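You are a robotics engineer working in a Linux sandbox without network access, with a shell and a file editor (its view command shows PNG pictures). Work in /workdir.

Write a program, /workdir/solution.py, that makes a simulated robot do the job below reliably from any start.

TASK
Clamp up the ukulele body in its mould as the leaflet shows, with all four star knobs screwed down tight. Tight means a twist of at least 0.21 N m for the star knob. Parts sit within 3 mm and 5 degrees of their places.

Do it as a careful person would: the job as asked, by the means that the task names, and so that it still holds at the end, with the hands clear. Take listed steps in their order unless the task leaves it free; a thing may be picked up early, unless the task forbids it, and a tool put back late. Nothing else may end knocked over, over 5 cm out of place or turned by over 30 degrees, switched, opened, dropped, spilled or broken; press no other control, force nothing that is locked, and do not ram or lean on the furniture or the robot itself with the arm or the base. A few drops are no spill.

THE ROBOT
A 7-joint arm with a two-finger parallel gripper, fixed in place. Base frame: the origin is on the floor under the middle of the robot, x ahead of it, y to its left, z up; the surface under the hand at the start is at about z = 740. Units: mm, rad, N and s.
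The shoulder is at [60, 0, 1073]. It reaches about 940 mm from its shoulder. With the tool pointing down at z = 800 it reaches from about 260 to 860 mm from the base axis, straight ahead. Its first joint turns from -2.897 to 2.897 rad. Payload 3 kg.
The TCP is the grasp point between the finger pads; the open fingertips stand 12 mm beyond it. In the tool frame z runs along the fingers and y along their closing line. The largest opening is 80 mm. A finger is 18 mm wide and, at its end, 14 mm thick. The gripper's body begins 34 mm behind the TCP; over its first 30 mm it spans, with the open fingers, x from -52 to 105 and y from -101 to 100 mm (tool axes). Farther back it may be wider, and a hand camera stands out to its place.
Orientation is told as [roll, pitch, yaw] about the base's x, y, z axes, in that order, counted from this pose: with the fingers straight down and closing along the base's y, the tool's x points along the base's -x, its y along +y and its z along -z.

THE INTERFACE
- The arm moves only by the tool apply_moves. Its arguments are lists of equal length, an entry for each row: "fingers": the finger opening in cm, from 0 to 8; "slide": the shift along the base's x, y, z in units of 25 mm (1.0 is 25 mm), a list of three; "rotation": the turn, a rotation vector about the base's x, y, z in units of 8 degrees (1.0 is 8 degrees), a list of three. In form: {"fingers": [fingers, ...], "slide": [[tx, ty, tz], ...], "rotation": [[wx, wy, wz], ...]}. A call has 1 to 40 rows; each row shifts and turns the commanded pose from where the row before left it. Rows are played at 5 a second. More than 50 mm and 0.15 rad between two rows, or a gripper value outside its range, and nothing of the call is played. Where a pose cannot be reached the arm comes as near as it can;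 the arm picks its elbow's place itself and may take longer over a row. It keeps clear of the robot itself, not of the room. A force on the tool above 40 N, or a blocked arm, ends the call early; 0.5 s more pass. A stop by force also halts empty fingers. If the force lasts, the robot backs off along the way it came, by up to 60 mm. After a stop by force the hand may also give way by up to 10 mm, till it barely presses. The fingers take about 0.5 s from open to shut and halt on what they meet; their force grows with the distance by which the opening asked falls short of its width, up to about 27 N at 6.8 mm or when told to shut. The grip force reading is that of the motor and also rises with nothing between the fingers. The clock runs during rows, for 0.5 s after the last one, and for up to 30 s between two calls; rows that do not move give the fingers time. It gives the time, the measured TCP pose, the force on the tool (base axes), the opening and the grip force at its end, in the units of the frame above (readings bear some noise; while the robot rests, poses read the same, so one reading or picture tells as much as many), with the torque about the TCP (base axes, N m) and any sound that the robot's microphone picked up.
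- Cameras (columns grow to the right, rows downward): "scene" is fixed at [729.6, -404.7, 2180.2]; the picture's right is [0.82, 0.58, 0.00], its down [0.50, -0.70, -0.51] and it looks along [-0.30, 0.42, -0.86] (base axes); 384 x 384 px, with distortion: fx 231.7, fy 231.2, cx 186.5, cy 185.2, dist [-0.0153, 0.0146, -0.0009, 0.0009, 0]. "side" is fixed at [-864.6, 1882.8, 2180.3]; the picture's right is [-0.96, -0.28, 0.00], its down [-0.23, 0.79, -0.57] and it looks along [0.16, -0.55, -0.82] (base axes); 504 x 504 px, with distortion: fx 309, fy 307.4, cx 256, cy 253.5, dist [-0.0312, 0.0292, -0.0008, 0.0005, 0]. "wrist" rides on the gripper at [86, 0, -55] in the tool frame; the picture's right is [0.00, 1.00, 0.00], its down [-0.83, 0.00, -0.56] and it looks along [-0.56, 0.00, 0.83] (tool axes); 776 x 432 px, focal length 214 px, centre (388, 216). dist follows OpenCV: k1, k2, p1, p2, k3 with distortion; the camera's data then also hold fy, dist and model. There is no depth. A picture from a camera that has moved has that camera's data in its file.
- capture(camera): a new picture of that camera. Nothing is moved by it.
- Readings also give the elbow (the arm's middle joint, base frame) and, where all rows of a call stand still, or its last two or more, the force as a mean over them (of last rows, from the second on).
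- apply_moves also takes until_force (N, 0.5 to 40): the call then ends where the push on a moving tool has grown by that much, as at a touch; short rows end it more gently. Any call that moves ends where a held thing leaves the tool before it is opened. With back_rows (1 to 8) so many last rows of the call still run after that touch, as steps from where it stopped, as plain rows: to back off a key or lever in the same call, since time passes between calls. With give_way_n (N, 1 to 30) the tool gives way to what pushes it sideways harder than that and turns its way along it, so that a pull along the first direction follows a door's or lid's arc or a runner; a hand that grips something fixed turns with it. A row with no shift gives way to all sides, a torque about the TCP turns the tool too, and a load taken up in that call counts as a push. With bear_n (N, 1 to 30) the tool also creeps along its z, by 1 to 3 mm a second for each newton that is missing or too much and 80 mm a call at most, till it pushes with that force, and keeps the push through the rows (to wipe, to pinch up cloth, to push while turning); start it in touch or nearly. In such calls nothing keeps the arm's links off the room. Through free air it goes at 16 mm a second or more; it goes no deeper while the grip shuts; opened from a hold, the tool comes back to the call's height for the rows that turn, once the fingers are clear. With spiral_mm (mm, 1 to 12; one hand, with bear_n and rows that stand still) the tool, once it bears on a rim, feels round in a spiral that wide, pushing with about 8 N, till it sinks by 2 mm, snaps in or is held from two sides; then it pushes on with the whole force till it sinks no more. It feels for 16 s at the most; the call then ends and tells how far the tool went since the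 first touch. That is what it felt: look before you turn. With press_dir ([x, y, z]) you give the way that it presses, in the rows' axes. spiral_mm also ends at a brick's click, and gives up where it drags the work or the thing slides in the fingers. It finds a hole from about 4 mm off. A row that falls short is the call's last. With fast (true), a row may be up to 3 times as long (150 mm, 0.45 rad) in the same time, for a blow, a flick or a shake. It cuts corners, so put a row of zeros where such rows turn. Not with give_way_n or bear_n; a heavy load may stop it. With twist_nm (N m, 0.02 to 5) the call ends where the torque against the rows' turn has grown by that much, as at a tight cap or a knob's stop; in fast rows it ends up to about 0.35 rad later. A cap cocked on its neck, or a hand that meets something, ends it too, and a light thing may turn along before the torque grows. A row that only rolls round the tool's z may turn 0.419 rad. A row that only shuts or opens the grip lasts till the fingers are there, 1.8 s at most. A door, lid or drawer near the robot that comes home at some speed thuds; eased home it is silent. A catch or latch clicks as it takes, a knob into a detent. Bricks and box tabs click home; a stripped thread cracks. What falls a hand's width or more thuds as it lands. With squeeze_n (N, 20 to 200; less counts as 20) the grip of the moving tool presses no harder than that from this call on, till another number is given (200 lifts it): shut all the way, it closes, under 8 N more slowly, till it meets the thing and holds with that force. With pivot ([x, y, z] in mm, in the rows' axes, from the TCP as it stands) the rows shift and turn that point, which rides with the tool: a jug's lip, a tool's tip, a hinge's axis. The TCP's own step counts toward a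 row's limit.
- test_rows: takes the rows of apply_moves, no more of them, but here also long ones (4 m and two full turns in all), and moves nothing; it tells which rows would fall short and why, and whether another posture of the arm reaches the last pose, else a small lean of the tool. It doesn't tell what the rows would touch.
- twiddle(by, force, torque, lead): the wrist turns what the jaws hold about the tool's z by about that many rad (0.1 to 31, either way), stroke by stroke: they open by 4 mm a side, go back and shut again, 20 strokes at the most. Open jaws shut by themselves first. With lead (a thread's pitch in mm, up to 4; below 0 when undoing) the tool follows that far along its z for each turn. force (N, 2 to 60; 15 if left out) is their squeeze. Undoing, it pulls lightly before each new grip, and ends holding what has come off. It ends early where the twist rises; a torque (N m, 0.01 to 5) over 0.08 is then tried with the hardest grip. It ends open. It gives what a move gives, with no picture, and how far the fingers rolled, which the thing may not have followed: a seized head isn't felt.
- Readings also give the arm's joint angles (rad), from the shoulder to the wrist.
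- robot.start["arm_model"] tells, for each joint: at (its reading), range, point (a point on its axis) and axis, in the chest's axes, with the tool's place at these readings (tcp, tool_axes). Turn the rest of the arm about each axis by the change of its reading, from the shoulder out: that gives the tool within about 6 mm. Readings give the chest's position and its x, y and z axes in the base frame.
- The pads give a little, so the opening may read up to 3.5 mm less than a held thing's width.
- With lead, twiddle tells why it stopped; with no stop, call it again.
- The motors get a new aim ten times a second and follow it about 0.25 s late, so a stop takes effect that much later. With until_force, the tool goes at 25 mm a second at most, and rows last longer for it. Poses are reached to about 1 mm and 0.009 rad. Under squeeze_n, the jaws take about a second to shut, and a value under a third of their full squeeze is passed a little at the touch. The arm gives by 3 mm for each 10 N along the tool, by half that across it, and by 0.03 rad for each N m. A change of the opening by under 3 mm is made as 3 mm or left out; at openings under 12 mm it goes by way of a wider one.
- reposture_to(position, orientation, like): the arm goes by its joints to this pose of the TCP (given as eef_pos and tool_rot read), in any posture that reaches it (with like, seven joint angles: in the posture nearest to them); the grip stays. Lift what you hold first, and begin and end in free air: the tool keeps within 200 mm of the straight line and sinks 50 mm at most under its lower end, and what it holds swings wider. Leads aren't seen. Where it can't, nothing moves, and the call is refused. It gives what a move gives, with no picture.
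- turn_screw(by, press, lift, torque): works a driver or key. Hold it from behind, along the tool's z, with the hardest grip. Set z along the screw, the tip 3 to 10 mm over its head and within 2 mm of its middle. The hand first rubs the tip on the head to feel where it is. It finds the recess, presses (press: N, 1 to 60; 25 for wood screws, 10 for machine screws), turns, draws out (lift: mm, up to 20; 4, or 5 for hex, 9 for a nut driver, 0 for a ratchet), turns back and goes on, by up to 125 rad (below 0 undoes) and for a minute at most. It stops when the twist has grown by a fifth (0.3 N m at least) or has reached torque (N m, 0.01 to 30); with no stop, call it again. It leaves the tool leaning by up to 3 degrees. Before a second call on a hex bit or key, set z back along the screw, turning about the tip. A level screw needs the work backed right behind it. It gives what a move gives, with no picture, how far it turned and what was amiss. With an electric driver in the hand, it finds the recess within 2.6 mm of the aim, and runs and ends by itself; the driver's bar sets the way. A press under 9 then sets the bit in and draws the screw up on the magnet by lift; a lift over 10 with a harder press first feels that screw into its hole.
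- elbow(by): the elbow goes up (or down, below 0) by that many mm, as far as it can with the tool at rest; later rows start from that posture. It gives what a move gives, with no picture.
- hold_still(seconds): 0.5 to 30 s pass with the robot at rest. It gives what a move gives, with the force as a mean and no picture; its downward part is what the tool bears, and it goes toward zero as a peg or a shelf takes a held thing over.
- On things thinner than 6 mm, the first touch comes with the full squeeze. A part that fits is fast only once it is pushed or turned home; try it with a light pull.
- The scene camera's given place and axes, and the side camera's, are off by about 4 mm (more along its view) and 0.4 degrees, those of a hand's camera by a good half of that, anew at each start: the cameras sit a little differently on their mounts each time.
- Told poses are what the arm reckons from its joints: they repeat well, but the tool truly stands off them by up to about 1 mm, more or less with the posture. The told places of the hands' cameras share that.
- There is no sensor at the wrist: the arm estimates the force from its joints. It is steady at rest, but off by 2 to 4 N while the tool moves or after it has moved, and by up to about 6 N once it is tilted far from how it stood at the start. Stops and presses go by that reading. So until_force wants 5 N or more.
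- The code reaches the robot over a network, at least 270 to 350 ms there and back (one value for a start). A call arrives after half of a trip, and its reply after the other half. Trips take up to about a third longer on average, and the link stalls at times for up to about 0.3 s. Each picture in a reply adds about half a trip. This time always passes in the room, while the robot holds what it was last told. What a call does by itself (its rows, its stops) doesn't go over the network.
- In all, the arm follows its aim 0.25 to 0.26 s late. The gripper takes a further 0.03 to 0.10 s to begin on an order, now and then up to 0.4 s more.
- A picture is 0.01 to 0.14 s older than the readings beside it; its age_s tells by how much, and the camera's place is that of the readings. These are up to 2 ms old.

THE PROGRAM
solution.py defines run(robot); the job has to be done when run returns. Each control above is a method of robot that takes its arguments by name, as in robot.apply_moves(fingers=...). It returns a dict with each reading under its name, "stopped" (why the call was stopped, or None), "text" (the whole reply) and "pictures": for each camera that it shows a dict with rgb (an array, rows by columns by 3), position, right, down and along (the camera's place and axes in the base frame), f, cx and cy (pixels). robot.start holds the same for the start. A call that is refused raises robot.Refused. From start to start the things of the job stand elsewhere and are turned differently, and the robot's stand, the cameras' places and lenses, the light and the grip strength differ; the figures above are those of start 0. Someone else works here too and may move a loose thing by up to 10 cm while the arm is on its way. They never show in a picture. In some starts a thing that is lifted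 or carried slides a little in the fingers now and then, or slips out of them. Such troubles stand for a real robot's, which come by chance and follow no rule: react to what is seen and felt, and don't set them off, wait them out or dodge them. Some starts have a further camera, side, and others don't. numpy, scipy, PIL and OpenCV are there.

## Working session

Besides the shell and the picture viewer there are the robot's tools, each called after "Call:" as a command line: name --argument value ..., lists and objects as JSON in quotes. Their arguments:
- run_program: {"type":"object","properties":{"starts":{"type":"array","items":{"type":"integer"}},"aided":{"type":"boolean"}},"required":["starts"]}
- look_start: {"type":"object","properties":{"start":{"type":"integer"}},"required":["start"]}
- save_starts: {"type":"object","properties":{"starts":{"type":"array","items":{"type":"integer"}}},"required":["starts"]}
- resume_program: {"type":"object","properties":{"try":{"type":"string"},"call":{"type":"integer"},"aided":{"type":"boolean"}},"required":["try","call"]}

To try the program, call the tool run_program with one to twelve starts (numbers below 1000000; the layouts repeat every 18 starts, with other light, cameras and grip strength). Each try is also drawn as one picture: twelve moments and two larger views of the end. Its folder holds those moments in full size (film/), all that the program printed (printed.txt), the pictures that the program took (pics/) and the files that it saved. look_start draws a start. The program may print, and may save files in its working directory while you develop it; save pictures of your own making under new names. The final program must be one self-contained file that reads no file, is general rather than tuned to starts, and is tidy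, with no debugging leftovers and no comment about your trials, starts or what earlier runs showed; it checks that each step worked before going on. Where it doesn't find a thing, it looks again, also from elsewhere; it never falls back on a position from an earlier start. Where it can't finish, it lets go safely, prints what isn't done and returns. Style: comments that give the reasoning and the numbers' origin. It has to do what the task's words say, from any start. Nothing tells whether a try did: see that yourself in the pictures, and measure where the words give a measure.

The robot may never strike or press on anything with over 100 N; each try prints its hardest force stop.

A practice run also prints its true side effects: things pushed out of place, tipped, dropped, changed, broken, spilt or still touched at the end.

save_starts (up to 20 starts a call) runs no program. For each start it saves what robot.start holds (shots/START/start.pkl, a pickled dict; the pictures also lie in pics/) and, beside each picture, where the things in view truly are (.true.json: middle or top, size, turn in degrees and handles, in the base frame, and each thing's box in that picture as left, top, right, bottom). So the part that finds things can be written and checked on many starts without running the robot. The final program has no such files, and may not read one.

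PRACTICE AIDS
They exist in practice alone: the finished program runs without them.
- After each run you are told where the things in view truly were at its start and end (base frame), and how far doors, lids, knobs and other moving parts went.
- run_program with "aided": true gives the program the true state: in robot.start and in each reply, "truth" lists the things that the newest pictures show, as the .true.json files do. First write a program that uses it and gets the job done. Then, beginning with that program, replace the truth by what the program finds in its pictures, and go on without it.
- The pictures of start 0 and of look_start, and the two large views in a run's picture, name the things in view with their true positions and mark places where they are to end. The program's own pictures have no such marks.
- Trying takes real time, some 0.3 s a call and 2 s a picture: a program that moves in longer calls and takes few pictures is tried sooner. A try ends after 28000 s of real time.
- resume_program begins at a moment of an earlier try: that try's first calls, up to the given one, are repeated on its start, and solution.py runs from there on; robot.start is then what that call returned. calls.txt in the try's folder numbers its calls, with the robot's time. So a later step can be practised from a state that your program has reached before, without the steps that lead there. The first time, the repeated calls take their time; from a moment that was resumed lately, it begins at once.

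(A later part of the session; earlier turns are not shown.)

```bash
cd /workdir && cat dev/h_job.py
```

```text
# ----------------------------------------------------------------------------
# The job
# ----------------------------------------------------------------------------
# The twist that ends a stroke. The arm's torque reading strays by up to 0.2 N m, which
# still leaves more than the 0.21 N m that the task asks for.
TWIST = 0.45
LOBE = np.pi / 3


def screwed(T, angle):
    """A pose turned clockwise about the vertical through it, and sunk as a thread takes it."""
    return nudged(T, np.r_[0, 0, -PITCH * angle / (2 * np.pi), 0, 0, -angle])


class Job(Workplace):
    def __init__(self, robot):
        super().__init__(robot)
        self.grip = None      # how the load is held
        self.balked = []      # the hand's poses in which a grip has just failed

    # -- Looking ---------------------------------------------------------------
    def refit(self, part, view, spread):
        """Corrects the pose of a part that isn't in the hand. Returns the share of it that is borne out."""
        T, share = fit([view], part.shape, part.T, spread, self.screens(view, part), (7, 5, 3, 2, 1.5),
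                       max(1.2, part.radius / 40))
        say('  refit', part.name, gap(part.T, T) * DEG, share)  #DBG
        part.T = T
        return share

    def see_load(self, view):
        """Measures how the part sits in the fingers, and tells whether the picture shows that.
        It can only slide along the pads and pivot on them."""
        part, tool = self.load, view.tool
        if view.opening < EMPTY:
            raise Dropped(f"the {part.name} is gone from the fingers")
        if self.grip.askew:
            return False
        # A curved wall may also twist a little between the pads, and a knob spin till it lies on its lobes.
        spins, play = ((0, -3, 3) if part in self.parts[:2] else [0]), 0.03
        axes, others = tool[:3, :3], self.screens(view, part)
        if part.shape is KNOB:
            spins, play, up = (0, 15, 30, 45), 0.3, (tool @ part.held)[:3, 2]
            axes = squared(np.c_[np.cross(axes[:, 1], up), axes[:, 1], up])

        def rated(T, reaches=(6, 4, 2.5, 1.5)):
            T, share = fit([view], part.shape, T, (2, 0.4, 2, 0.03, 0.06, play), others, reaches, 1.5, axes)
            # Lines in the background may suit a wrong pose, so the less it has moved the likelier it is.
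            # Any straight one would suit a flat part seen edge on.
            moved = np.linalg.norm(part.strays(T, tool @ part.held), axis=1).max()
            edge_on = part.shape in (WASHER, SOUNDBOARD) and abs(carry(inv(T), view.eye)[2]) < 18
            return 0 if edge_on else share - min(0.007 * moved, 0.12), T

        found = [rated(tool @ part.held), rated(tool @ part.held, (2.5, 1.5))]
        for enough, swing, travel in ((0.82, 30, 8), (0.6, 80, 16)):
            if max(rating for rating, _ in found) < enough:
                stances = [pose(R=rot(axes[:, 1] * deg(angle)) @ rot(axes[:, 2] * deg(spin)) @ tool[:3, :3]) @ part.held
                           for angle in np.arange(-swing, swing + 0.1, min(120 / part.radius, 5)) for spin in spins]
                spots = carry(tool, np.mgrid[-travel:travel + 1:2, 0:1, -6:travel + 5:2].reshape(3, -1).T)
                found += map(rated, sweep([Grain(view)], part.shape, stances, spots, 2, 3))
        share, T = max(found, key=lambda fitted: fitted[0])
        say('  held', carry(inv(tool) @ T @ inv(part.held), 0 * Z), gap(part.held, inv(tool) @ T)[3:] * 57.3, share, self.arm.opening)  #DBG
        if share > 0.45:
            part.held = inv(tool) @ T
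        return share > 0.45

    def see_mould(self, view):
        """The mould as the hand sees it from here, which takes out the arm's own error of about a millimetre."""
        T, share = fit([view], MOULD, self.mould.T, (1.5, 1.5, 1, 0.003, 0.003, 0.005), self.screens(view, self.mould),
                       (3, 2, 1.5), 3)
        say('  mould', carry(T, RIM * Z) - carry(self.mould.T, RIM * Z), gap(self.mould.T, T)[3:] * 57.3, share)  #DBG
        return T if share > 0.45 else self.mould.T

    # -- Taking and putting down -------------------------------------------------
    def planner(self, part):
        seat = self.mould.T @ part.seat
        return Planner(self.arm.chain, self.space(part), part, seat, lambda: self.staged(part), self.balked)

    def plan(self, part):
        """The next move for a part, and the steps that make it."""
        planner = self.planner(part)
        ways = [(functools.partial(planner.way, stops=stops), (self.take, self.set_down if stops else self.seat))
                for stops in range(4 * planner.takeable(part.T))]
        for way, steps in ways + [(planner.anyhow, (self.take, self.set_down)), (planner.dragging, (self.drag,))]:
            move = way(part.T)
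            if move:
                say('plan', part.name, 'stops', getattr(way, 'keywords', {}).get('stops', getattr(way, '__name__', '')), 'cost', move.cost, 'grip', move.grip.T[:3, 3], move.grip.T[:3, 1], 'tilt', np.degrees(np.arccos(-np.array([(move.start @ move.grip.T)[2, 2], (move.end @ move.grip.T)[2, 2]]).clip(-1, 1))))  #DBG
                return move, steps
        # A new look may show it otherwise, and for want of others the failed grips get another try.
        self.balked = []
        self.lose(part, part.T)
        raise Trouble(f"can't get a grip on the {part.name}")

    def approach(self, part, move):
        """Looks at the part from close by, since it may have been moved. Returns the hand's pose for the grip."""
        part.T = move.start
        self.travel(backed(part.T @ move.grip.T, Planner.HOVER))
        share = self.refit(part, self.arm.look(), (3, 3, 1, 0.004, 0.004, 0.05))
        moved, turned = apart(move.start, part.T)
        # A dark part in the hand's shadow shows few edges; that they lie where they should is then enough.
        if share < (0.45 if moved < 2 and turned < 0.05 else 0.62):
            self.lose(part, move.start)
            raise Trouble(f"the {part.name} isn't where it was")
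        if moved > 5:
            raise Trouble(f"the {part.name} has shifted")
        return part.T @ move.grip.T

    def drag(self, part, move):
        """Slides a part along with the fingertips. Sent 3.5 mm into its top, the stretched arm presses with 5 N."""
        arm = self.arm
        arm.fingers = move.grip.width
        pressed = raised(self.approach(part, move), -3.5)
        arm.line(raised(pressed, 14))
        arm.creep(pressed, 2)
        say('  touch', gap(pressed, arm.tool) * DEG)  #DBG
        if apart(pressed, arm.tool)[0] < 7:      # else the wrong fingertip has come down on it
            arm.play([pressed] * 3 + between(pressed, move.end @ inv(move.start) @ pressed, 4), until_force=20)
            say('  dragged', arm.force, gap(move.end @ move.grip.T, arm.tool) * DEG, arm.joints)  #DBG
        arm.play(between(arm.aim, raised(arm.aim, 15), 5))
        arm.line(backed(arm.aim, 40))
        say('  expected', carry(inv(self.mould.T), part.centre(move.end)), (inv(self.mould.T) @ move.end)[:3, 0])  #DBG
        self.lose(part, move.end)

    def take(self, part, move):
        """Grips a part and lifts it."""
        arm, grip = self.arm, move.grip
        arm.fingers = grip.before
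        goal = self.approach(part, move)
        arm.line(backed(goal, 24))
        # A fingertip may touch the bench a little early; a part that isn't thin is still held well then.
        short = carry(inv(arm.tool), goal[:3, 3]) * [1, 0, 1] if arm.creep(goal, 4) else np.zeros(3)
        there = np.linalg.norm(short) < np.clip(min(part.high - part.low) / 2, 2, 5)
        if there:
            arm.set_fingers(0)
        say('  gripped', arm.opening, arm.force, gap(goal, arm.tool) * DEG)  #DBG
        if not (there and grip.least < arm.opening < grip.width + 3.5):
            arm.set_fingers(grip.before)
            arm.line(backed(arm.aim, 40))
            self.balked.append(goal)
            self.lose(part, part.T)
            raise Trouble(f"the fingers didn't get hold of the {part.name}")
        part.held, self.load, self.grip, self.balked = pose(short) @ inv(grip.T), part, grip, []
        if arm.creep(raised(arm.aim, 30), 5):      # it is under something
            arm.creep(backed(arm.aim, 30), 5)

    def let_go(self):
        arm, part = self.arm, self.load
        part.T, self.load = arm.tool @ part.held, None
        arm.set_fingers(self.grip.after)
        arm.line(backed(arm.aim, 45))

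    def set_down(self, part, move):
        arm, end, held = self.arm, move.end, part.held
        self.travel(raised(end, 30) @ inv(held))
        sure = self.see_load(arm.look())
        if apart(held, part.held)[1] > deg(20):      # too far for the hand to follow: the bench rights it
            part.held, sure = held, False
        goal = end @ inv(part.held)
        goal = raised(goal, max(0.3, 0.8 - self.space().over_ground(goal[None], hand_boxes(self.grip.after))[0]))
        arm.line(raised(goal, 6 if sure else 18))
        arm.creep(goal, 2.5)
        say('  set down', str(arm.reply['stopped'])[:18], arm.force, gap(goal, arm.tool) * DEG)  #DBG
        self.let_go()
        # It may have toppled.
        part.T = end
        if self.refit(part, arm.look(), (3, 3, 1, 0.02, 0.02, 0.2)) < 0.75:
            self.lose(part, end)
        else:
            part.T = self.settled(part, part.T)

    def park(self):
        """Puts the load down on a free place, whichever way it is held."""
        part = self.load
        self.arm.creep(raised(self.arm.aim, part.depth + 5), 5)
        for held in (part.held, inv(self.grip.T)):      # as it hangs now, else as it was taken
            end = self.planner(part).resting(inv(held), self.grip.after)
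            if end is not None:
                part.held = held
                return self.set_down(part, Move(0, self.grip, None, end))
        raise Stuck(f"there is no room to put the {part.name} down")

    # -- Fitting -------------------------------------------------------------------
    def feel_down(self, goal, depth, sway):
        """Lowers the load 4 mm past the tops of its pins or the edge of its slot, `depth` above the goal.
        To find the way in, it first strokes to and fro in ever new directions, bearing with 2 to 7 N.
        Rows under 1 mm aren't played, and each is doubled for the arm to follow."""
        if sway:
            rows = [shifted(goal, Z * (depth - z) + sway * rot(Z * k * deg(155)) @ X)
                    for k, z in enumerate(np.linspace(0.5, 2.3, 15))]
            self.arm.play([T for T in rows for _ in range(2)], until_force=16)
        self.arm.play([raised(goal, depth - 4)] * 2, until_force=8)

    def enter(self, part, seat):
        """Gets the part down its pins or into its slot, which have no lead-in. A long part that catches
        at one end pivots in the fingers without any force to be felt: a picture tells."""
        arm = self.arm
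        for sway in (0, 1.0, 1.5, 1.0, 2.0, 1.5, 2.5):
            goal = seat @ inv(part.held)
            if self.space().hand_clear(raised(goal, 3), self.grip.after) < 0:
                raise Trouble(f"the {part.name} has slid too far in the fingers")
            arm.line(raised(goal, part.depth + 3), 8)
            self.feel_down(goal, part.depth, sway)
            stop = arm.reply['stopped']  #DBG
            if not self.see_load(arm.look()):
                break
            heights = part.strays(arm.tool @ part.held, seat)[:, 2]
            say('  enter', sway, stop and stop[:18], arm.force, 'heights', heights.min() - part.depth, heights.max() - part.depth, self.off(seat))  #DBG
            if heights.max() < part.depth - 1.8:
                # The fingertips reach 1.5 mm under a washer, and a knob is let go just short of its thread.
                short = 2.5 if part.shape is WASHER else THREAD + 1 if part.shape is KNOB else 0.5
                end = raised(seat, short) @ inv(part.held)
                arm.creep(end)
                say('  down', str(arm.reply['stopped'])[:18], arm.force, self.off(seat))  #DBG
                if apart(end, arm.tool)[0] < 4:
                    return
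                heights = part.strays(arm.tool @ part.held, seat)[:, 2]
            arm.line(raised(arm.aim, max(part.depth + 2 - heights.min(), 3)), 8)
        raise Trouble(f"the {part.name} doesn't go in")

    def off(self, seat):  #DBG
        return (np.kron(np.eye(2), self.mould.T[:3, :3].T) @ gap(seat, self.arm.tool @ self.load.held)) * DEG  #DBG

    def seat(self, part, move):
        """Brings the held part to its seat, lets go and checks that it stays there."""
        arm, first, second = self.arm, part is self.parts[0], part is self.parts[1]
        nominal = inv(self.mould.T) @ move.end
        # The spreader passes the short brace's pockets on their neck side and slides under them.
        # The second side passes the ends of the first a little wide, above the mould's rim.
        aside, height = (-24 * Y, 36) if part.shape is SPREADER else (-3 * X, 41) if second else (0 * X, None)
        hover = raised(self.mould.T @ shifted(nominal, aside), part.over) @ inv(part.held)
        if part.shape is BAR and carry(inv(self.mould.T), arm.aim[:3, 3])[0] > MOULD[0].high[0]:
            # Turned crosswise first, it can't fall into the slot beside the mould, where no finger would reach it.
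            arm.travel(shifted(hover, self.mould.T[:3, :3] @ [160, -nominal[1, 3], 10]), self.space(), part)
        self.travel(hover)
        view = arm.look()
        if not self.see_load(view):
            raise Trouble(f"can't make out how the {part.name} is held")
        M = self.see_mould(view)
        # The sides go in a little short of the mould's wall, so as not to catch on its rim.
        seat = M @ shifted(nominal, -1.5 * X if first else 0.5 * X if second else 0 * X)
        if height:
            arm.line(raised(M @ shifted(nominal, aside), height) @ inv(part.held), 8)
            arm.creep(raised(seat, height) @ inv(part.held))
        self.enter(part, seat)
        if first:
            arm.creep(M @ shifted(nominal, 0.7 * X + 0.5 * Z) @ inv(part.held))
        self.let_go()
        self.check(part, raised(M @ nominal, THREAD if part.shape is KNOB else 0))
        if part.shape is not KNOB:      # the seat itself tells best where it is
            part.T = move.end

    def check(self, part, seat):
        """A single picture mixes up height and slant, so it is asked whether it fits the part in its seat
        about as well as in any pose nearby."""
        view, left = self.arm.look(), part.T
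        part.T, spin = seat, 0.2 if part.shape is KNOB else 0.005
        in_seat, seated = self.refit(part, view, (0.5, 0.5, 0.3, 0.002, 0.002, spin)), part.T
        part.T = left
        anywhere = self.refit(part, view, (3, 3, 3, 0.05, 0.05, 0.05))
        say('==', part.name, in_seat, anywhere, gap(seat, seated) * DEG, gap(seat, part.T) * DEG)  #DBG
        if in_seat > max(0.55, anywhere - 0.15) and apart(seat, seated)[0] < 2.5:
            part.T, part.done = seated, True
            return
        if anywhere < 0.62:
            self.lose(part, left)
        raise Trouble(f"the {part.name} isn't in its seat")

    def install(self, part):
        """Takes a part to its seat. After any trouble it begins anew from how things then lie."""
        if part.done: return  #DBG
        for attempt in range(20):
            try:
                if self.load:
                    self.park()
                if part.T is None:
                    self.hunt(part, attempt)
                if part.T is None:
                    raise Stuck(f"can't find the {part.name}")
                move, steps = self.plan(part)
                for step in steps:
                    step(part, move)
            except Stuck:
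                raise
            except Trouble as trouble:
                say('TROUBLE', trouble, self.arm.opening, carry(inv(self.mould.T), self.arm.tool[:3, 3]), self.arm.reply['text'][-160:].replace('\n', ' | '))  #DBG
                if self.load and (isinstance(trouble, Dropped) or self.arm.opening < EMPTY):
                    self.lose(part, self.arm.tool @ part.held)
            if part.done:
                return
        raise Stuck(f"the {part.name} can't be got into its seat")

    # -- Screwing the knobs down -----------------------------------------------------
    def straddle(self, knob):
        """Brings the open fingers round a knob on its stud, where the joints have most room for a stroke.
        Returns that pose and the lobes that a stroke may pass. Near the base the elbow folds too far for an
        upright hand, so it leans, and then turns less far."""
        arm, chain, stud = self.arm, self.arm.chain, carry(self.mould.T, knob.seat[:3, 3])
        # The axis is taken halfway between the stud as surveyed and the knob as seen.
        upright = flat(*(stud + knob.T[:3, 3])[:2] / 2, knob.T[2, 3], yaw_of(knob.T))

        def room(T, lobes):
            angles = np.linspace(0, LOBE * lobes + deg(20), 2 * lobes + 3)
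            postures = [chain.posture(screwed(T, angle)) for angle in angles]
            return min(-1 if q is None else min(chain.roll_left(q), 10 * chain.fold_left(q)) for q in postures)

        for lean, lobes in ((0, 3), (24, 2), (24, 1)):
            grips = from_above(8 * Z, Y, 26.8, 0, {lean, -lean})[::2]
            poses = [upright @ twin @ grip.T for twin in knob.twins for grip in grips]
            goal = max([T for T in poses if T[2, 0] > -0.01], key=lambda T: room(T, lobes))      # camera up
            if room(goal, lobes) > 0.4:
                break
        arm.fingers = 40
        self.travel(raised(goal, 30))
        if arm.creep(goal, 6) and apart(goal, arm.tool)[0] > 3:
            raise Trouble("the fingers don't get round a star knob")
        return goal, lobes

    def stroke(self, begin, angle, step):
        """Turns the knob, pressing a little so that its thread takes, and goes back with open fingers.
        Tells whether the knob held back: the twist ended the stroke, or the lobes forced the jaws apart,
        which with their 15 mm lever takes 0.3 N m even of a weak grip of 20 N."""
        arm = self.arm
        most = 0.4 if begin[2, 2] < -0.999 else 0.14      # what a row may turn
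        arm.set_fingers(0)
        width = arm.opening
        # Each way's first row doesn't turn: it only makes up for how far the hand has strayed.
        angles = np.linspace(0, angle, int(angle / min(step, most)) + 2)
        stopped = arm.play([raised(screwed(begin, a), -0.25 * a) for a in angles], twist_nm=TWIST)
        say('    stroke', stopped and stopped[:30], np.array(arm.reply['torque']), arm.force, arm.opening, arm.joints[[2, 3, 6]])  #DBG
        held_back = width > 20 and ("torque" in (stopped or "") or arm.opening > width + 1.5)
        turned = wrap(yaw_of(begin @ inv(arm.tool)) - angle / 2) + angle / 2
        arm.set_fingers(40)
        arm.glide([raised(screwed(begin, a), PITCH * (a - turned) / (2 * np.pi))
                   for a in np.linspace(turned, 0, int(abs(turned) / most) + 2)])
        return held_back

    def wind(self, knob, lobes, beyond=0.0, step=0.4):
        """Turns a knob on by so many lobes, or till it holds back; after whole lobes the fingers meet its flats
        again. A last stroke may go `beyond` that. Returns whether it held back, and its height above its seat."""
        arm, (begin, most), stopped = self.arm, self.straddle(knob), False
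        strokes = [LOBE * min(most, lobes - done) for done in range(0, max(lobes, 1), most)]
        strokes[-1] += beyond
        for angle in strokes:
            stopped = self.stroke(begin, angle, step)
            if stopped:
                break
            begin, knob.T = (raised(T, -PITCH * angle / (2 * np.pi)) for T in (begin, knob.T))
        view = arm.look()
        arm.line(raised(arm.aim, 30))
        others = self.screens(view, knob)
        # It may have stayed behind, if its thread didn't take at once.
        T, share = max((fit([view], KNOB, knob.T @ flat(0, 0, z, deg(spin)), (1, 1, 2, 0.01, 0.01, 0.2), others,
                            (6, 4, 2.5, 1.5), 1.2) for spin in (0, 15, 30, 45) for z in (0, 2.5)),
                       key=lambda found: found[1])
        say('  knob', gap(self.mould.T @ knob.seat, T) * DEG, share)  #DBG
        if share < 0.55:
            raise Trouble("a star knob isn't to be seen on its stud")
        knob.T = T
        return stopped, T[2, 3] - knob.seat[2, 3]

    def run_down(self, knob):
        """Spins a knob down to just above its washer. Any further and it would lever the bar about
        the soundboard's edge, lifting the other end above the start of the thread."""
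        height = knob.T[2, 3] - knob.seat[2, 3]
        for _ in range(6):
            if height < 2.2:
                return
            _, height = self.wind(knob, int(np.clip(round(6 * (height - 1.7) / PITCH), 3, 18)))
        raise Trouble("a star knob doesn't run down its thread")

    def tighten(self):
        """Goes crosswise round the knobs, half a turn at a time, till each has held back. Then each must
        hold back a short slow stroke as well, and be seen down on its washer. Both strokes end between
        two flats, where slipping jaws show."""
        knobs = [self.parts[k] for k in (-4, -1, -3, -2)]
        loose = knobs
        for _ in range(14):
            if loose:
                loose = [knob for knob in loose if not self.wind(knob, 3, deg(20), 0.22)[0]]
                continue
            tries = [self.wind(knob, 0, deg(25), 0.06) for knob in knobs]
            loose = [knob for knob, (stopped, height) in zip(knobs, tries) if not stopped or height > 1.8]
            if not loose:
                return
        raise Trouble("a star knob doesn't come tight")

    # -- The whole -------------------------------------------------------------------
    def persist(self, step, *arguments):
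        """Does a step with empty fingers, and again if it goes wrong."""
        for left in (2, 1, 0):
            try:
                return step(*arguments)
            except Trouble:
                say('TROUBLE', traceback.format_exc()[-90:].strip().split('\n')[-1])  #DBG
                if not left:
                    raise
                self.withdraw(40)

    def withdraw(self, height):
        """Puts down what is held, opens the fingers and lifts the hand."""
        if self.load:
            try:
                self.park()
            except Trouble:
                # Lowered till it touches, it is at least not dropped.
                self.arm.creep(raised(self.arm.aim, BENCH - self.arm.aim[2, 3]), 5)
                self.let_go()
        self.arm.set_fingers(max(self.arm.fingers, 40))
        self.arm.creep(raised(self.arm.aim, height), 5)

    def work(self):
        self.persist(self.survey)
        self.persist(self.spot_leaflet)
        self.persist(self.take_stock)
        for part in self.parts:
            self.install(part)
            if part.shape is KNOB:
                self.persist(self.run_down, part)
        self.persist(self.tighten)
```

```bash
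cd /workdir && cat dev/f_plan.py dev/g_cell.py
```

```text
# ----------------------------------------------------------------------------
# Planning how a part gets to its seat
# ----------------------------------------------------------------------------
def backed(tool, by):
    return shifted(tool, -by * tool[:3, 2])


class Move:
    """Takes a part, seen as lying at `start`, with a grip and brings it to `end`."""

    def __init__(self, cost, grip, start, end):
        self.cost, self.grip, self.start, self.end = cost, grip, start, end


class Planner:
    """A part that lies badly is first set down in one of the `staged` poses and taken anew: leaning the
    hand one way to take it and the other way to set it down turns it over by up to a right angle."""
    HOVER = 50.0      # the hand closes in on a part from this far
    DROP = 2.5        # where the hand can't get lower, a part may be let go this far above a free spot

    def __init__(self, chain, space, part, seat, staged, balked):
        self.chain, self.space, self.part, self.seat, self.staged = chain, space, part, seat, functools.cache(staged)
        self.balked, self.known = balked, {}

    def slant_cost(self, tools):
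        """Beyond 57 degrees, or 40 about its own x, the hand's body would be on the bench. Leaning out
        of the arm's plane takes much turning of the wrist."""
        down, rolled = -tools[..., 2, 2], np.abs(tools[..., 2, 1])
        aside = np.abs(np.sum(tools[..., :3, 2] * unit(np.cross(Z, tools[..., :3, 3] - self.chain.shoulder)), -1))
        fine = (down > 0.54) & (rolled < 0.65) & (self.chain.slack(tools) > 2)
        return np.where(fine, 2 * (1 - down) + 2 * rolled + 0.5 * aside, np.inf)

    def room_cost(self, tool, opening):
        """Grows as the hand nears things and the joints their ends; infinite where it won't do, or has failed twice."""
        if sum(np.all(np.less(apart(tool, T), (4, 0.12))) for T in self.balked) > 1:
            return np.inf
        clear = self.space.hand_clear(tool, opening)
        q = self.chain.posture(tool) if clear > 0.8 else None
        if q is None or self.chain.posture(backed(tool, self.HOVER)) is None:
            return np.inf
        clear = min([clear, self.space.balls_clear(self.chain.balls(q)) - 5]
                    + [self.space.hand_clear(backed(tool, by), opening) for by in (12, 28, self.HOVER)])
        joints = (0.3 / max(q[3] - 0.3, 0.1) + 0.1 / self.chain.fold_left(q) + 0.2 / self.chain.roll_left(q)
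                  + 0.5 * abs(q[4]))
        return 3 / clear + joints if clear > 0.8 else np.inf

    def easiest(self, poses, costs, tool, opening):
        """The cheapest of the first three poses of the part at which the hand can be with this grip."""
        found = []
        if np.any(costs < np.inf):      # the bench alone rules out most poses, and is quickly tested
            costs = np.where(self.space.over_ground(poses @ tool, hand_boxes(opening)) > 0.8, costs, np.inf)
        for k in np.argsort(costs):
            if np.isinf(costs[k]) or len(found) == 3:
                break
            cost = costs[k] + self.room_cost(poses[k] @ tool, opening)
            found += [(cost, poses[k])] if cost < np.inf else []
        return min(found, key=lambda f: f[0], default=(np.inf, None))

    def resting(self, tool, opening):
        """Where to put the part down with the tool at this pose in its frame, or None."""
        ends = np.reshape([S @ self.part.twins for S in self.staged()], (-1, 4, 4))
        for drop in (self.DROP, 3 * self.DROP, 8 * self.DROP):
            poses = pose(drop * Z) @ ends
            costs = self.slant_cost(poses @ tool) + 3 * (np.abs(ends[:, 2, 2]) < 0.9)      # best upright
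            end = self.easiest(poses, costs, tool, opening)[1]
            if end is not None:
                return raised(end, -drop)

    def arrivals(self, stops):
        """The grips and the end poses for the first move of a way with that many stops, the least cost
        of each pair of them, and a store for the best end of each grip."""
        if stops not in self.known:
            grips, ends = self.part.grips, [(self.seat, 0.0)]
            if stops:
                onward = [(S, self.way(S, stops - 1, 2)) for S in self.staged()]
                grips, ends = self.part.holds, [(raised(S, self.DROP), move.cost) for S, move in onward if move]
            later = np.repeat([cost for _, cost in ends], len(self.part.twins))
            ends = np.reshape([S @ self.part.twins for S, _ in ends], (-1, 4, 4))
            self.known[stops] = grips, ends, np.array([self.slant_cost(ends @ grip.T) + later for grip in grips]), {}
        return self.known[stops]

    def way(self, T, stops, enough=10):
        """The first move of a way from T to the seat with that many stops, or None."""
        grips, ends, leaving, best = self.arrivals(stops)
        starts, found = T @ self.part.twins, []
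        taking = self.slant_cost(starts @ np.array([grip.T for grip in grips])[:, None])
        least = [grip.cost for grip in grips] + taking.min(1) + leaving.min(1, initial=np.inf)
        for k in np.argsort(least)[:np.sum(least < np.inf)]:
            if k not in best:
                best[k] = self.easiest(ends, leaving[k], grips[k].T, grips[k].after)
            more, end = best[k]
            if end is not None:
                cost, start = self.easiest(starts, taking[k], grips[k].T, grips[k].before)
                if start is not None:
                    end = raised(end, -self.DROP) if stops else end
                    found.append(Move(grips[k].cost + cost + more, grips[k], start, end))
            if len(found) == enough:
                break
        return min(found, key=lambda move: move.cost, default=None)

    def takeable(self, T):
        """Whether any proper grip gets at the part."""
        starts = T @ self.part.twins
        return any(self.easiest(starts, self.slant_cost(starts @ grip.T), grip.T, grip.before)[1] is not None
                   for grip in self.part.holds)

    def leaning(self, point):
        """The hand at a point, leaning out from the robot as it must far out or next to the leaflet."""
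        bearing = np.arctan2(point[1], point[0] - self.chain.shoulder[0])
        leans = [rot(Z * bearing) @ rot(deg([aside, -out, 0])) for out in (0, 8, 15, 22, 30, 38, 46)
                 for aside in (0, -12, 12, -24, 24, -36, 36)]
        return np.array([pose(point, lean @ rot(Z * deg(spin)) @ DOWN) for lean in leans for spin in range(0, 360, 10)])

    def askew_grip(self, T, cloud, tool):
        """What comes between the pads with the hand at `tool`, as a grip; None if too little does."""
        part, local = self.part, inv(T) @ tool
        # The pads have to meet two faces that the jaws can span, within the angle at which they hold by friction.
        size = part.high - part.low
        square = np.abs(local[:3, 1] @ part.twins[:, :3, :3]).max(0) * (size < 60)
        skew = np.arccos(min(1, square.max()))
        if skew > deg(35):
            return None
        x, y, z = carry(inv(tool), cloud).T
        passed, under = (np.abs(x) < 11) & (z < 14), (np.abs(x) < 8) & (np.abs(z - 3) < 8)
        # A pad that doesn't reach some way down its face would only push the part off.
        firm = y[under & (z < 7)]
        if not len(firm) or np.ptp(firm) < 0.88 * size[square.argmax()]:
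            return None
        if z[passed].min() < -25 or np.ptp(y[passed]) > 68:      # too tall or too wide for the jaws
            return None
        cells = len(np.unique(np.round(x[under] / 3) + 10 * np.round(z[under] / 3)))      # 36 fill a pad
        at = local[:3, 3] + local[:3, 1] * (y[passed].min() + y[passed].max()) / 2
        # The wider the whole part is along the closing line, the more it swings as the pads square it up.
        cost = 40 / cells + 4 * skew + (np.linalg.norm(at - part.middle) + np.ptp(y)) / 20
        return Grip(at, local[:3, 1], np.ptp(y[passed]), local[:3, 2], cost, True) if cells > 7 else None

    def anyhow(self, T):
        """A move that fetches a part which no proper grip gets at, or None."""
        part, options = self.part, []
        cloud = carry(T, np.vstack([prism.skin(2.5) for prism in part.shape]))
        along = np.arange(-36, 37, 12)
        along = along[np.abs(along) < part.radius - 12, None] * np.eye(3)[np.argmax(part.high - part.low)]
        for point, back in itertools.product(carry(T, part.middle + along), (0, 6, 12, 20)):
            tools = self.leaning(point)
            tools[:, :3, 3] -= back * tools[:, :3, 2]
            tools[:, 2, 3] += np.maximum(0, 2 - self.space.over_ground(tools, hand_boxes(40)))
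            grips = [self.askew_grip(T, cloud, tool) for tool in tools[self.slant_cost(tools) < np.inf]]
            options += [(grip.cost + self.slant_cost(T @ grip.T), grip) for grip in grips if grip]
        found = []
        for cost, grip in sorted(options, key=lambda option: option[0]):
            cost += self.room_cost(T @ grip.T, grip.before) if cost < np.inf else 0
            end = self.resting(grip.T, grip.after) if cost < np.inf else None
            found += [Move(cost, grip, T, end)] if end is not None else []
            if len(found) == 25:
                break
        return min(found, key=lambda move: move.cost, default=None)

    def presses(self, T):
        """Grips that don't close. The hand leans outwards and a little aside: one fingertip hangs behind the
        part's end to push it, and the other bears on its top to steer it. Yields each with those two points."""
        part, points = self.part, carry(T, self.part.skin)
        top = np.r_[part.centre(T)[:2], points[:, 2].max()]
        bearing, under = np.arctan2(top[1], top[0] - self.chain.shoulder[0]), min(7, np.ptp(points[:, 2]) / 2)
        choices = itertools.product((66, 46, 26, 16), (1, -1), (0, -3, -6), range(-20, 21, 4), (34, 42))
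        for opening, way, outwards, aside, lean in choices:
            level = flat(*top, bearing + deg(aside)) @ pose(outwards * X)
            x, y, _ = carry(inv(level), points).T
            ahead, back = way * level[:3, 1], np.min(way * y[np.abs(x) < 8], initial=0)
            heel = level[:3, 3] + (back - 3) * ahead - under * Z
            R = level[:3, :3] @ rot(X * way * np.arcsin(under / opening)) @ rot(Y * deg(-lean)) @ rot(Z * np.pi) @ DOWN
            tool = pose(heel - R @ [-9, way * opening / 2, 12], R)
            toe = carry(tool, (-9, -way * opening / 2, 12))
            depths = part.shape[0].depths(carry(inv(T), [heel + 9 * ahead, toe - 3 * Z]))
            if np.sum(depths > 2.5) == 2 and self.room_cost(tool, opening) < np.inf:
                local = inv(T) @ tool
                yield Grip(local[:3, 3], local[:3, 1], opening, local[:3, 2]), np.array([heel, toe])

    def dragging(self, T):
        """For a part too far out for any grip: a move that slides it towards where one gets at it, or None."""
        part, chain = self.part, self.chain
        shifts = range(-100, 101, 10)
        steps = np.array(list(itertools.product(shifts, shifts, deg(np.arange(-40, 41, 5)))))
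        ends = np.array([nudged(T, np.r_[x, y, 0, 0, 0, turn]) for x, y, turn in steps])
        grips = (part.twins[:, None] @ np.array([grip.T for grip in part.holds])).reshape(-1, 4, 4)
        tools = T @ grips
        upright = (np.abs(tools[:, 2, 1]) < 0.1) & (tools[:, 2, 2] < -0.79)      # leaning by 38 degrees at most
        grips = grips[upright & (tools[:, 2, 3] > part.bottom(T) + 14)]
        now, *reach = [min(chain.slack(end @ grips).max(initial=-1000), 30) for end in [T, *ends]]
        gain, options = np.array(reach) - now, []
        for grip, tips in self.presses(T):
            # It follows only while both fingertips go mostly ahead, the better the further apart they are.
            ways = np.array([(ends @ np.r_[carry(inv(T), tip), 1])[:, :3] - tip for tip in tips])
            ahead, slack = np.min(unit(ways) @ unit(tips[1] - tips[0]), 0), chain.slack(ends @ grip.T)
            score = gain + np.minimum(slack, 10) + 40 * ahead + grip.width / 4
            options += [(score[k], k, grip) for k in np.flatnonzero((slack > 3) & (gain > 10) & (ahead > 0.75))]

        @functools.cache
        def free(k):
            """Whether the way is free, and the end isn't a place that is in reach but hemmed in."""
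            poses = [ends[k]] + between(ends[k], T, 10)[:-2]
            return (all(self.space.thing_clear(part, raised(P, 6)) > 3 for P in poses)
                    and (reach[k] < 3 or self.takeable(ends[k])))

        def follows(k, grip):
            """Whether the arm can follow from the posture that it begins in."""
            q = chain.posture(T @ grip.T)
            for P in between(T, ends[k], 20):
                q = chain.solve(P @ grip.T, q)
                if q is None or chain.roll_left(q) < 0.1 or self.space.hand_clear(P @ grip.T, grip.width) < 3:
                    return False
            return True

        for score, k, grip in sorted(options, key=lambda option: -option[0]):
            if free(k) and self.space.hand_clear(ends[k] @ grip.T, grip.width) > 7 and follows(k, grip):
                say('drag', score, steps[k], now, reach[k], grip.width, grip.T[:3, 3], chain.slack(np.array([T, ends[k]]) @ grip.T), np.degrees(np.arccos(-(T @ grip.T)[2, 2])))  #DBG
                return Move(-score, grip, T, ends[k])


# ----------------------------------------------------------------------------
# The workplace: where things are, and looking at them
# ----------------------------------------------------------------------------
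def missing_kinds(parts):
    """One part of each shape that has no known place, with the number of them."""
    missing = [part for part in parts if part.T is None]
    return [(part, sum(other.shape is part.shape for other in missing))
            for part in {id(part.shape): part for part in missing}.values()]


class Workplace:
    SURE = 0.72      # a true pose has over 0.8 of its edges borne out, a false one seldom over 0.7

    def __init__(self, robot):
        self.arm = Arm(robot)
        self.mould, self.rests = Thing("mould", MOULD, done=True), Thing("rests", RESTS, screen=[])
        # As a screen it is a little lower, so that it doesn't hide the foot of what stands on it.
        screen = [box(*BOARD_X, -BOARD_Y, BOARD_Y, BENCH, BOARD - 2)]
        self.board = Thing("workboard", WORKBOARD, screen=screen, done=True)
        self.leaflet = Thing("leaflet", LEAFLET)
        self.parts = kit()
        self.load = None      # the part in the hand

    def things(self, without=()):
        return [t for t in [self.mould, self.board, self.rests, self.leaflet] + self.parts
                if t.T is not None and t is not self.load and t not in without]

    def space(self, *without):
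        return Space(self.mould.T, self.things(without))

    def screens(self, view, thing):
        """The bodies that may hide a thing in a view."""
        bodies = [(t.screen, t.T) for t in self.things([thing])]
        if self.load not in (None, thing):
            bodies.append((self.load.shape, view.tool @ self.load.held))
        return bodies

    def lose(self, part, T):
        """Forgets a part's pose; it was at T last."""
        part.last_seen, part.T, self.load = T, None, None

    def travel(self, goal):
        if not self.arm.travel(goal, self.space(), self.load):
            raise Trouble("no clear way for the arm")

    def look_at(self, spot, distance, turn=0.0, pitch=0.3):
        """A picture of a spot, with the camera facing `turn` away from the arm's own direction or
        as near to that as the arm can; None if it can't. At a pitch of 0.6 the camera looks straight down."""
        outwards = np.arctan2(spot[1], spot[0] - self.arm.chain.shoulder[0])
        space = self.space()
        for further, less, aside in itertools.product((1, 1.4, 2), (0, 0.3, 0.6), (0, -0.5, 0.5, -1)):
            R = rot(Z * (outwards + turn + aside * np.copysign(1, turn))) @ rot(Y * (pitch - less)) @ DOWN
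            camera = pose(R=R) @ self.arm.mount.T
            goal = pose(spot - camera[:3, 3] - further * distance * camera[:3, 2], R)
            # The hand stays above any part that may stand there unseen.
            if goal[2, 3] > BOARD + 85 and space.hand_clear(goal, 80) > 12 and self.arm.travel(goal, space, self.load):
                return self.arm.look()

    def spot_mould(self):
        """Finds the mould roughly: in the first picture, else from high up on an arc over the bench."""
        arm, view = self.arm, self.arm.first_view
        for bearing in (0, 0.7, -0.7, 1.4, -1.4, None):
            T, share = find_mould(view)
            if share > self.SURE:
                return T
            if bearing is not None:
                arm.line(raised(arm.aim, max(0, 1130 - arm.aim[2, 3])))
                arm.line(flat(0, 0, 1130, bearing) @ pose((470, 0, 0), rot(Y * 0.25) @ DOWN), 35)
                view = arm.look()
        raise Trouble("the mould isn't to be seen")

    def views_from(self, *stations):
        """Pictures from those stations (x, y, z, yaw, pitch) in the mould's frame that are in reach."""
        views = []
        for x, y, z, yaw, pitch in stations:
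            goal = self.mould.T @ pose((x, y, z), rot(Z * yaw) @ rot(Y * pitch) @ DOWN)
            if self.arm.chain.posture(goal) is not None:
                self.travel(goal)
                views.append(self.arm.look())
        return views

    def survey(self):
        """Finds the mould and calibrates the camera on it."""
        self.mould.T = self.board.T = self.rests.T = self.spot_mould()
        # Till the leaflet is seen, it is taken to stand right behind the workboard.
        self.leaflet.T = self.mould.T @ flat(BOARD_X[1], 0, BENCH) @ LEAFLET_FRAME
        views = self.views_from((70, 0, 1010, 0, 0), (20, 0, 930, 0, 0.45), (0, 0, 930, 1.57, 0), (0, 0, 930, 2.8, 0),
                                (0, 0, 930, -1.4, 0), (0, 0, 930, 0, -0.15), (105, -150, 945, 0, 0),
                                (105, 150, 945, 0, 0))
        self.mould.T = self.board.T = self.rests.T = M = calibrate(views, MOULD, self.mould.T)
        say('mould', M[:3, 3], np.degrees(yaw_of(M)), borne_out(views, MOULD, M))  #DBG
        if borne_out(views, MOULD, M) < self.SURE:
            raise Trouble("the mould doesn't look as it should")
        # Parts with a rest are expected on it; each is looked at before it is taken.
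        for part in self.parts:
            part.T = None if part.home is None else M @ part.home

    def spot_leaflet(self):
        """The leaflet stands close behind the clamp bars, in the hand's way. Each pair of views shows
        its lower corners."""
        M = self.mould.T
        for x, y, z in ((105, 150, 945), (90, 230, 945), (80, 90, 990)):
            views = self.views_from((x, y, z, 0, 0), (x, -y, z, 0, 0))
            found = find_leaflet(views, M, [(BAR, M @ place) for place in BAR_HOMES]) if views else None
            say('leaflet', found is not None and ((inv(M) @ found)[:2, 3], np.degrees(yaw_of(inv(M) @ found))))  #DBG
            if found is not None:      # taken as 2 degrees steeper, to keep the hand a few millimetres off it
                self.leaflet.T = nudged(found, np.r_[0, 0, 0, -deg(2) * M[:3, 1]])
                return

    def take_stock(self):
        """Finds the loose parts. They are laid out in the leaflet's order, the blocks and the spreader
        near the braces and the knobs near the washers, so that is where the search begins."""
        knobs = [part for part in self.parts if part.shape is KNOB]
        others = [part for part in self.parts if part.home is None and part not in knobs]
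        for parts, centres in ((others, [(220, -210), (220, -350)]), (knobs, [(-80, 410), (140, 420)])):
            centres = [carry(self.mould.T, (x, y, BOARD)) for x, y in centres]
            # A part that is still missing then may be hidden by another; it is hunted when its turn comes.
            for part in parts:
                part.last_seen = pose(np.mean(centres, 0))
            self.search(parts, self.views_of(centres, 210, ((0.5, 0.3), (-0.5, 0.1))), centres, 150)

    def hunt(self, part, attempt):
        """Looks for a part where it was last, then ever farther from there over all the bench that is in reach.
        Each look is from a somewhat different side."""
        near = part.centre(part.last_seen) * [1, 1, 0]
        near[2] = RIM if np.linalg.norm(near - self.mould.T[:3, 3]) < 170 else BOARD
        spots = carry(self.mould.T, [(x, y, BOARD) for x in (-60, 100, 260) for y in range(-480, 481, 160)])
        for k, spot in enumerate([near, near] + sorted(spots, key=lambda spot: np.linalg.norm(spot - near))):
            say('hunt', part.name, k, carry(inv(self.mould.T), spot))  #DBG
            if k > 7: return  #DBG
            twist = 0.3 * ((2 * k + attempt) % 3)
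            views = self.views_of([spot], 210, ((twist, 0.3), (twist + 0.9, 0.2), (twist - 0.9, 0.2)))
            self.review(views, spot)
            self.search([part], views, [spot], 125, twist)
            if part.T is not None:
                return

    def views_of(self, centres, distance, looks):
        self.arm.fingers = 80
        views = [self.look_at(centre, distance, turn, pitch) for centre in centres for turn, pitch in looks]
        return [view for view in views if view]

    def review(self, views, spot):
        """Corrects the poses of the loose parts round a spot: whatever moved one may have nudged others."""
        for part in self.parts if views else ():
            if part.T is not None and not part.done and np.linalg.norm(part.centre() - spot) < 170:
                T, share = fit(views, part.shape, part.T, (4, 4, 0.3, 0.005, 0.005, 0.1), self.screens(views[0], part),
                               (8, 5, 3, 2, 1.5))
                say('  review', part.name, gap(part.T, T) * DEG, share)  #DBG
                part.T = T if share > 0.62 else part.T

    def search(self, parts, views, centres, radius, twist=0.0):
        """Gives a place to those of the parts that the views show within a radius of the centres."""
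        if not views:
            return
        far = Finder(views, self.things(), self.space())
        guesses = [(*guess, part) for part, count in missing_kinds(parts)
                   for place in far.places(part, centres, radius, count + 2) for guess in far.lying(part, place)]
        self.assign(parts, guesses + [(*far.rate(part, part.last_seen), part) for part in parts if part.T is None], 0.8)
        # What is left unexplained is looked at from close by.
        tried = []
        while missing_kinds(parts) and len(tried) < len(parts) + 2:
            far = Finder(views, self.things(), self.space())
            lists = [far.places(part, centres, radius, 3) for part, _ in missing_kinds(parts)]
            # A big part shows by its shape even where it leans, a small one rather as something odd.
            lists.insert(1 if parts[0].radius > 60 else 0, far.oddities(centres, radius, 4))
            place = next((place for places in itertools.zip_longest(*lists) for place in places
                          if place is not None and all(np.linalg.norm(place - other) > 20 for other in tried)), None)
            if place is None:
                return
            tried.append(place)
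            say('closer look', carry(inv(self.mould.T), place))  #DBG
            close = self.views_of([place], max(150, 1.5 * parts[0].radius), ((twist + 0.7, 0.45), (twist - 0.7, 0.15)))
            near = Finder(close, self.things(), self.space())
            for poses, least in ((near.lying, 0.82), (near.leaning, self.SURE)) if close else ():
                guesses = [(*guess, part) for part, _ in missing_kinds(parts) for guess in poses(part, place)]
                if self.assign(parts, guesses, least):
                    break

    def assign(self, parts, guesses, least):
        """Takes the guesses (rating, pose, a part of that kind) best first. Tells if any was taken."""
        say('guesses', [(g[2].name[:4], round(float(g[0]), 2)) for g in sorted(guesses, key=lambda guess: -guess[0])[:8]])  #DBG
        taken = False
        for rating, T, kind in sorted(guesses, key=lambda guess: -guess[0]):
            part = next((part for part in parts if part.shape is kind.shape and part.T is None), None)
            if part and rating > least and self.vacant(part, T):
                part.T, taken = self.settled(part, T), True
                say('found', part.name, rating, self.tell(part))  #DBG
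        return taken

    def vacant(self, part, T):
        centres = [other.centre() for other in self.parts if other.T is not None and other.radius < 60]
        return self.space(part).sunk(part, T) < 5 and all(np.linalg.norm(part.centre(T) - c) > 12 for c in centres)

    def settled(self, part, T):
        """Pictures tell height and slant least well: a part that nearly lies flat does so exactly."""
        ups = np.array([twin[:3, :3] @ up for twin in part.twins for up in part.ups]) @ T[:3, :3].T
        up = ups[ups[:, 2].argmax()]
        level = nudged(T, np.r_[0, 0, 0, np.cross(up, Z)])
        points, space = carry(level, part.skin), self.space()
        above = np.min(points[:, 2] - space.level(points))
        if space.on_mould(part.centre(T)):
            above = min(points[:, 2].min() - LEDGES, key=abs)
        return raised(level, -above) if up[2] > np.cos(deg(4.5)) and abs(above) < 3 else T

    def staged(self, part):
        """The poses in which a part may be set down on its way. Each way of lying gets the place on the
        workboard that has most room round it and is easy to reach, about where the sides stood."""
        if part.shape is SOUNDBOARD:      # off its rests, too little of it is left to grip
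            return [self.mould.T @ part.home]
        spots = np.array([(x, y, BOARD) for x in range(-80, 81, 20) for y in range(-380, -199, 10)])
        reach = np.linalg.norm((carry(self.mould.T, spots) - self.arm.chain.shoulder)[:, :2], axis=1)
        cloud = carry(inv(self.mould.T), self.space(part).cloud)
        others, found = KDTree(cloud[cloud[:, 2] > BOARD + 2, :2]), []
        for stance in part.stances(part.ups, deg(30)):
            outline = np.unique(np.round(carry(stance, part.skin)[:, :2] / 8), axis=0) * 8 + spots[:, None, :2]
            room = others.query(outline)[0].min(1) * (outline[..., 0].min(1) > BOARD_X[0])
            best = np.argmax(np.where(room > 12, np.minimum(room, 100) - 0.2 * np.abs(reach - 500), -np.inf))
            found += [self.mould.T @ shifted(stance, spots[best])] if room[best] > 12 else []
        return found

    def tell(self, part):  #DBG
        T = inv(self.mould.T) @ part.T  #DBG
        return f"at {part.centre(T).round(1)} up {T[2, :3].round(2)} x {T[:3, 0].round(2)}"  #DBG
```

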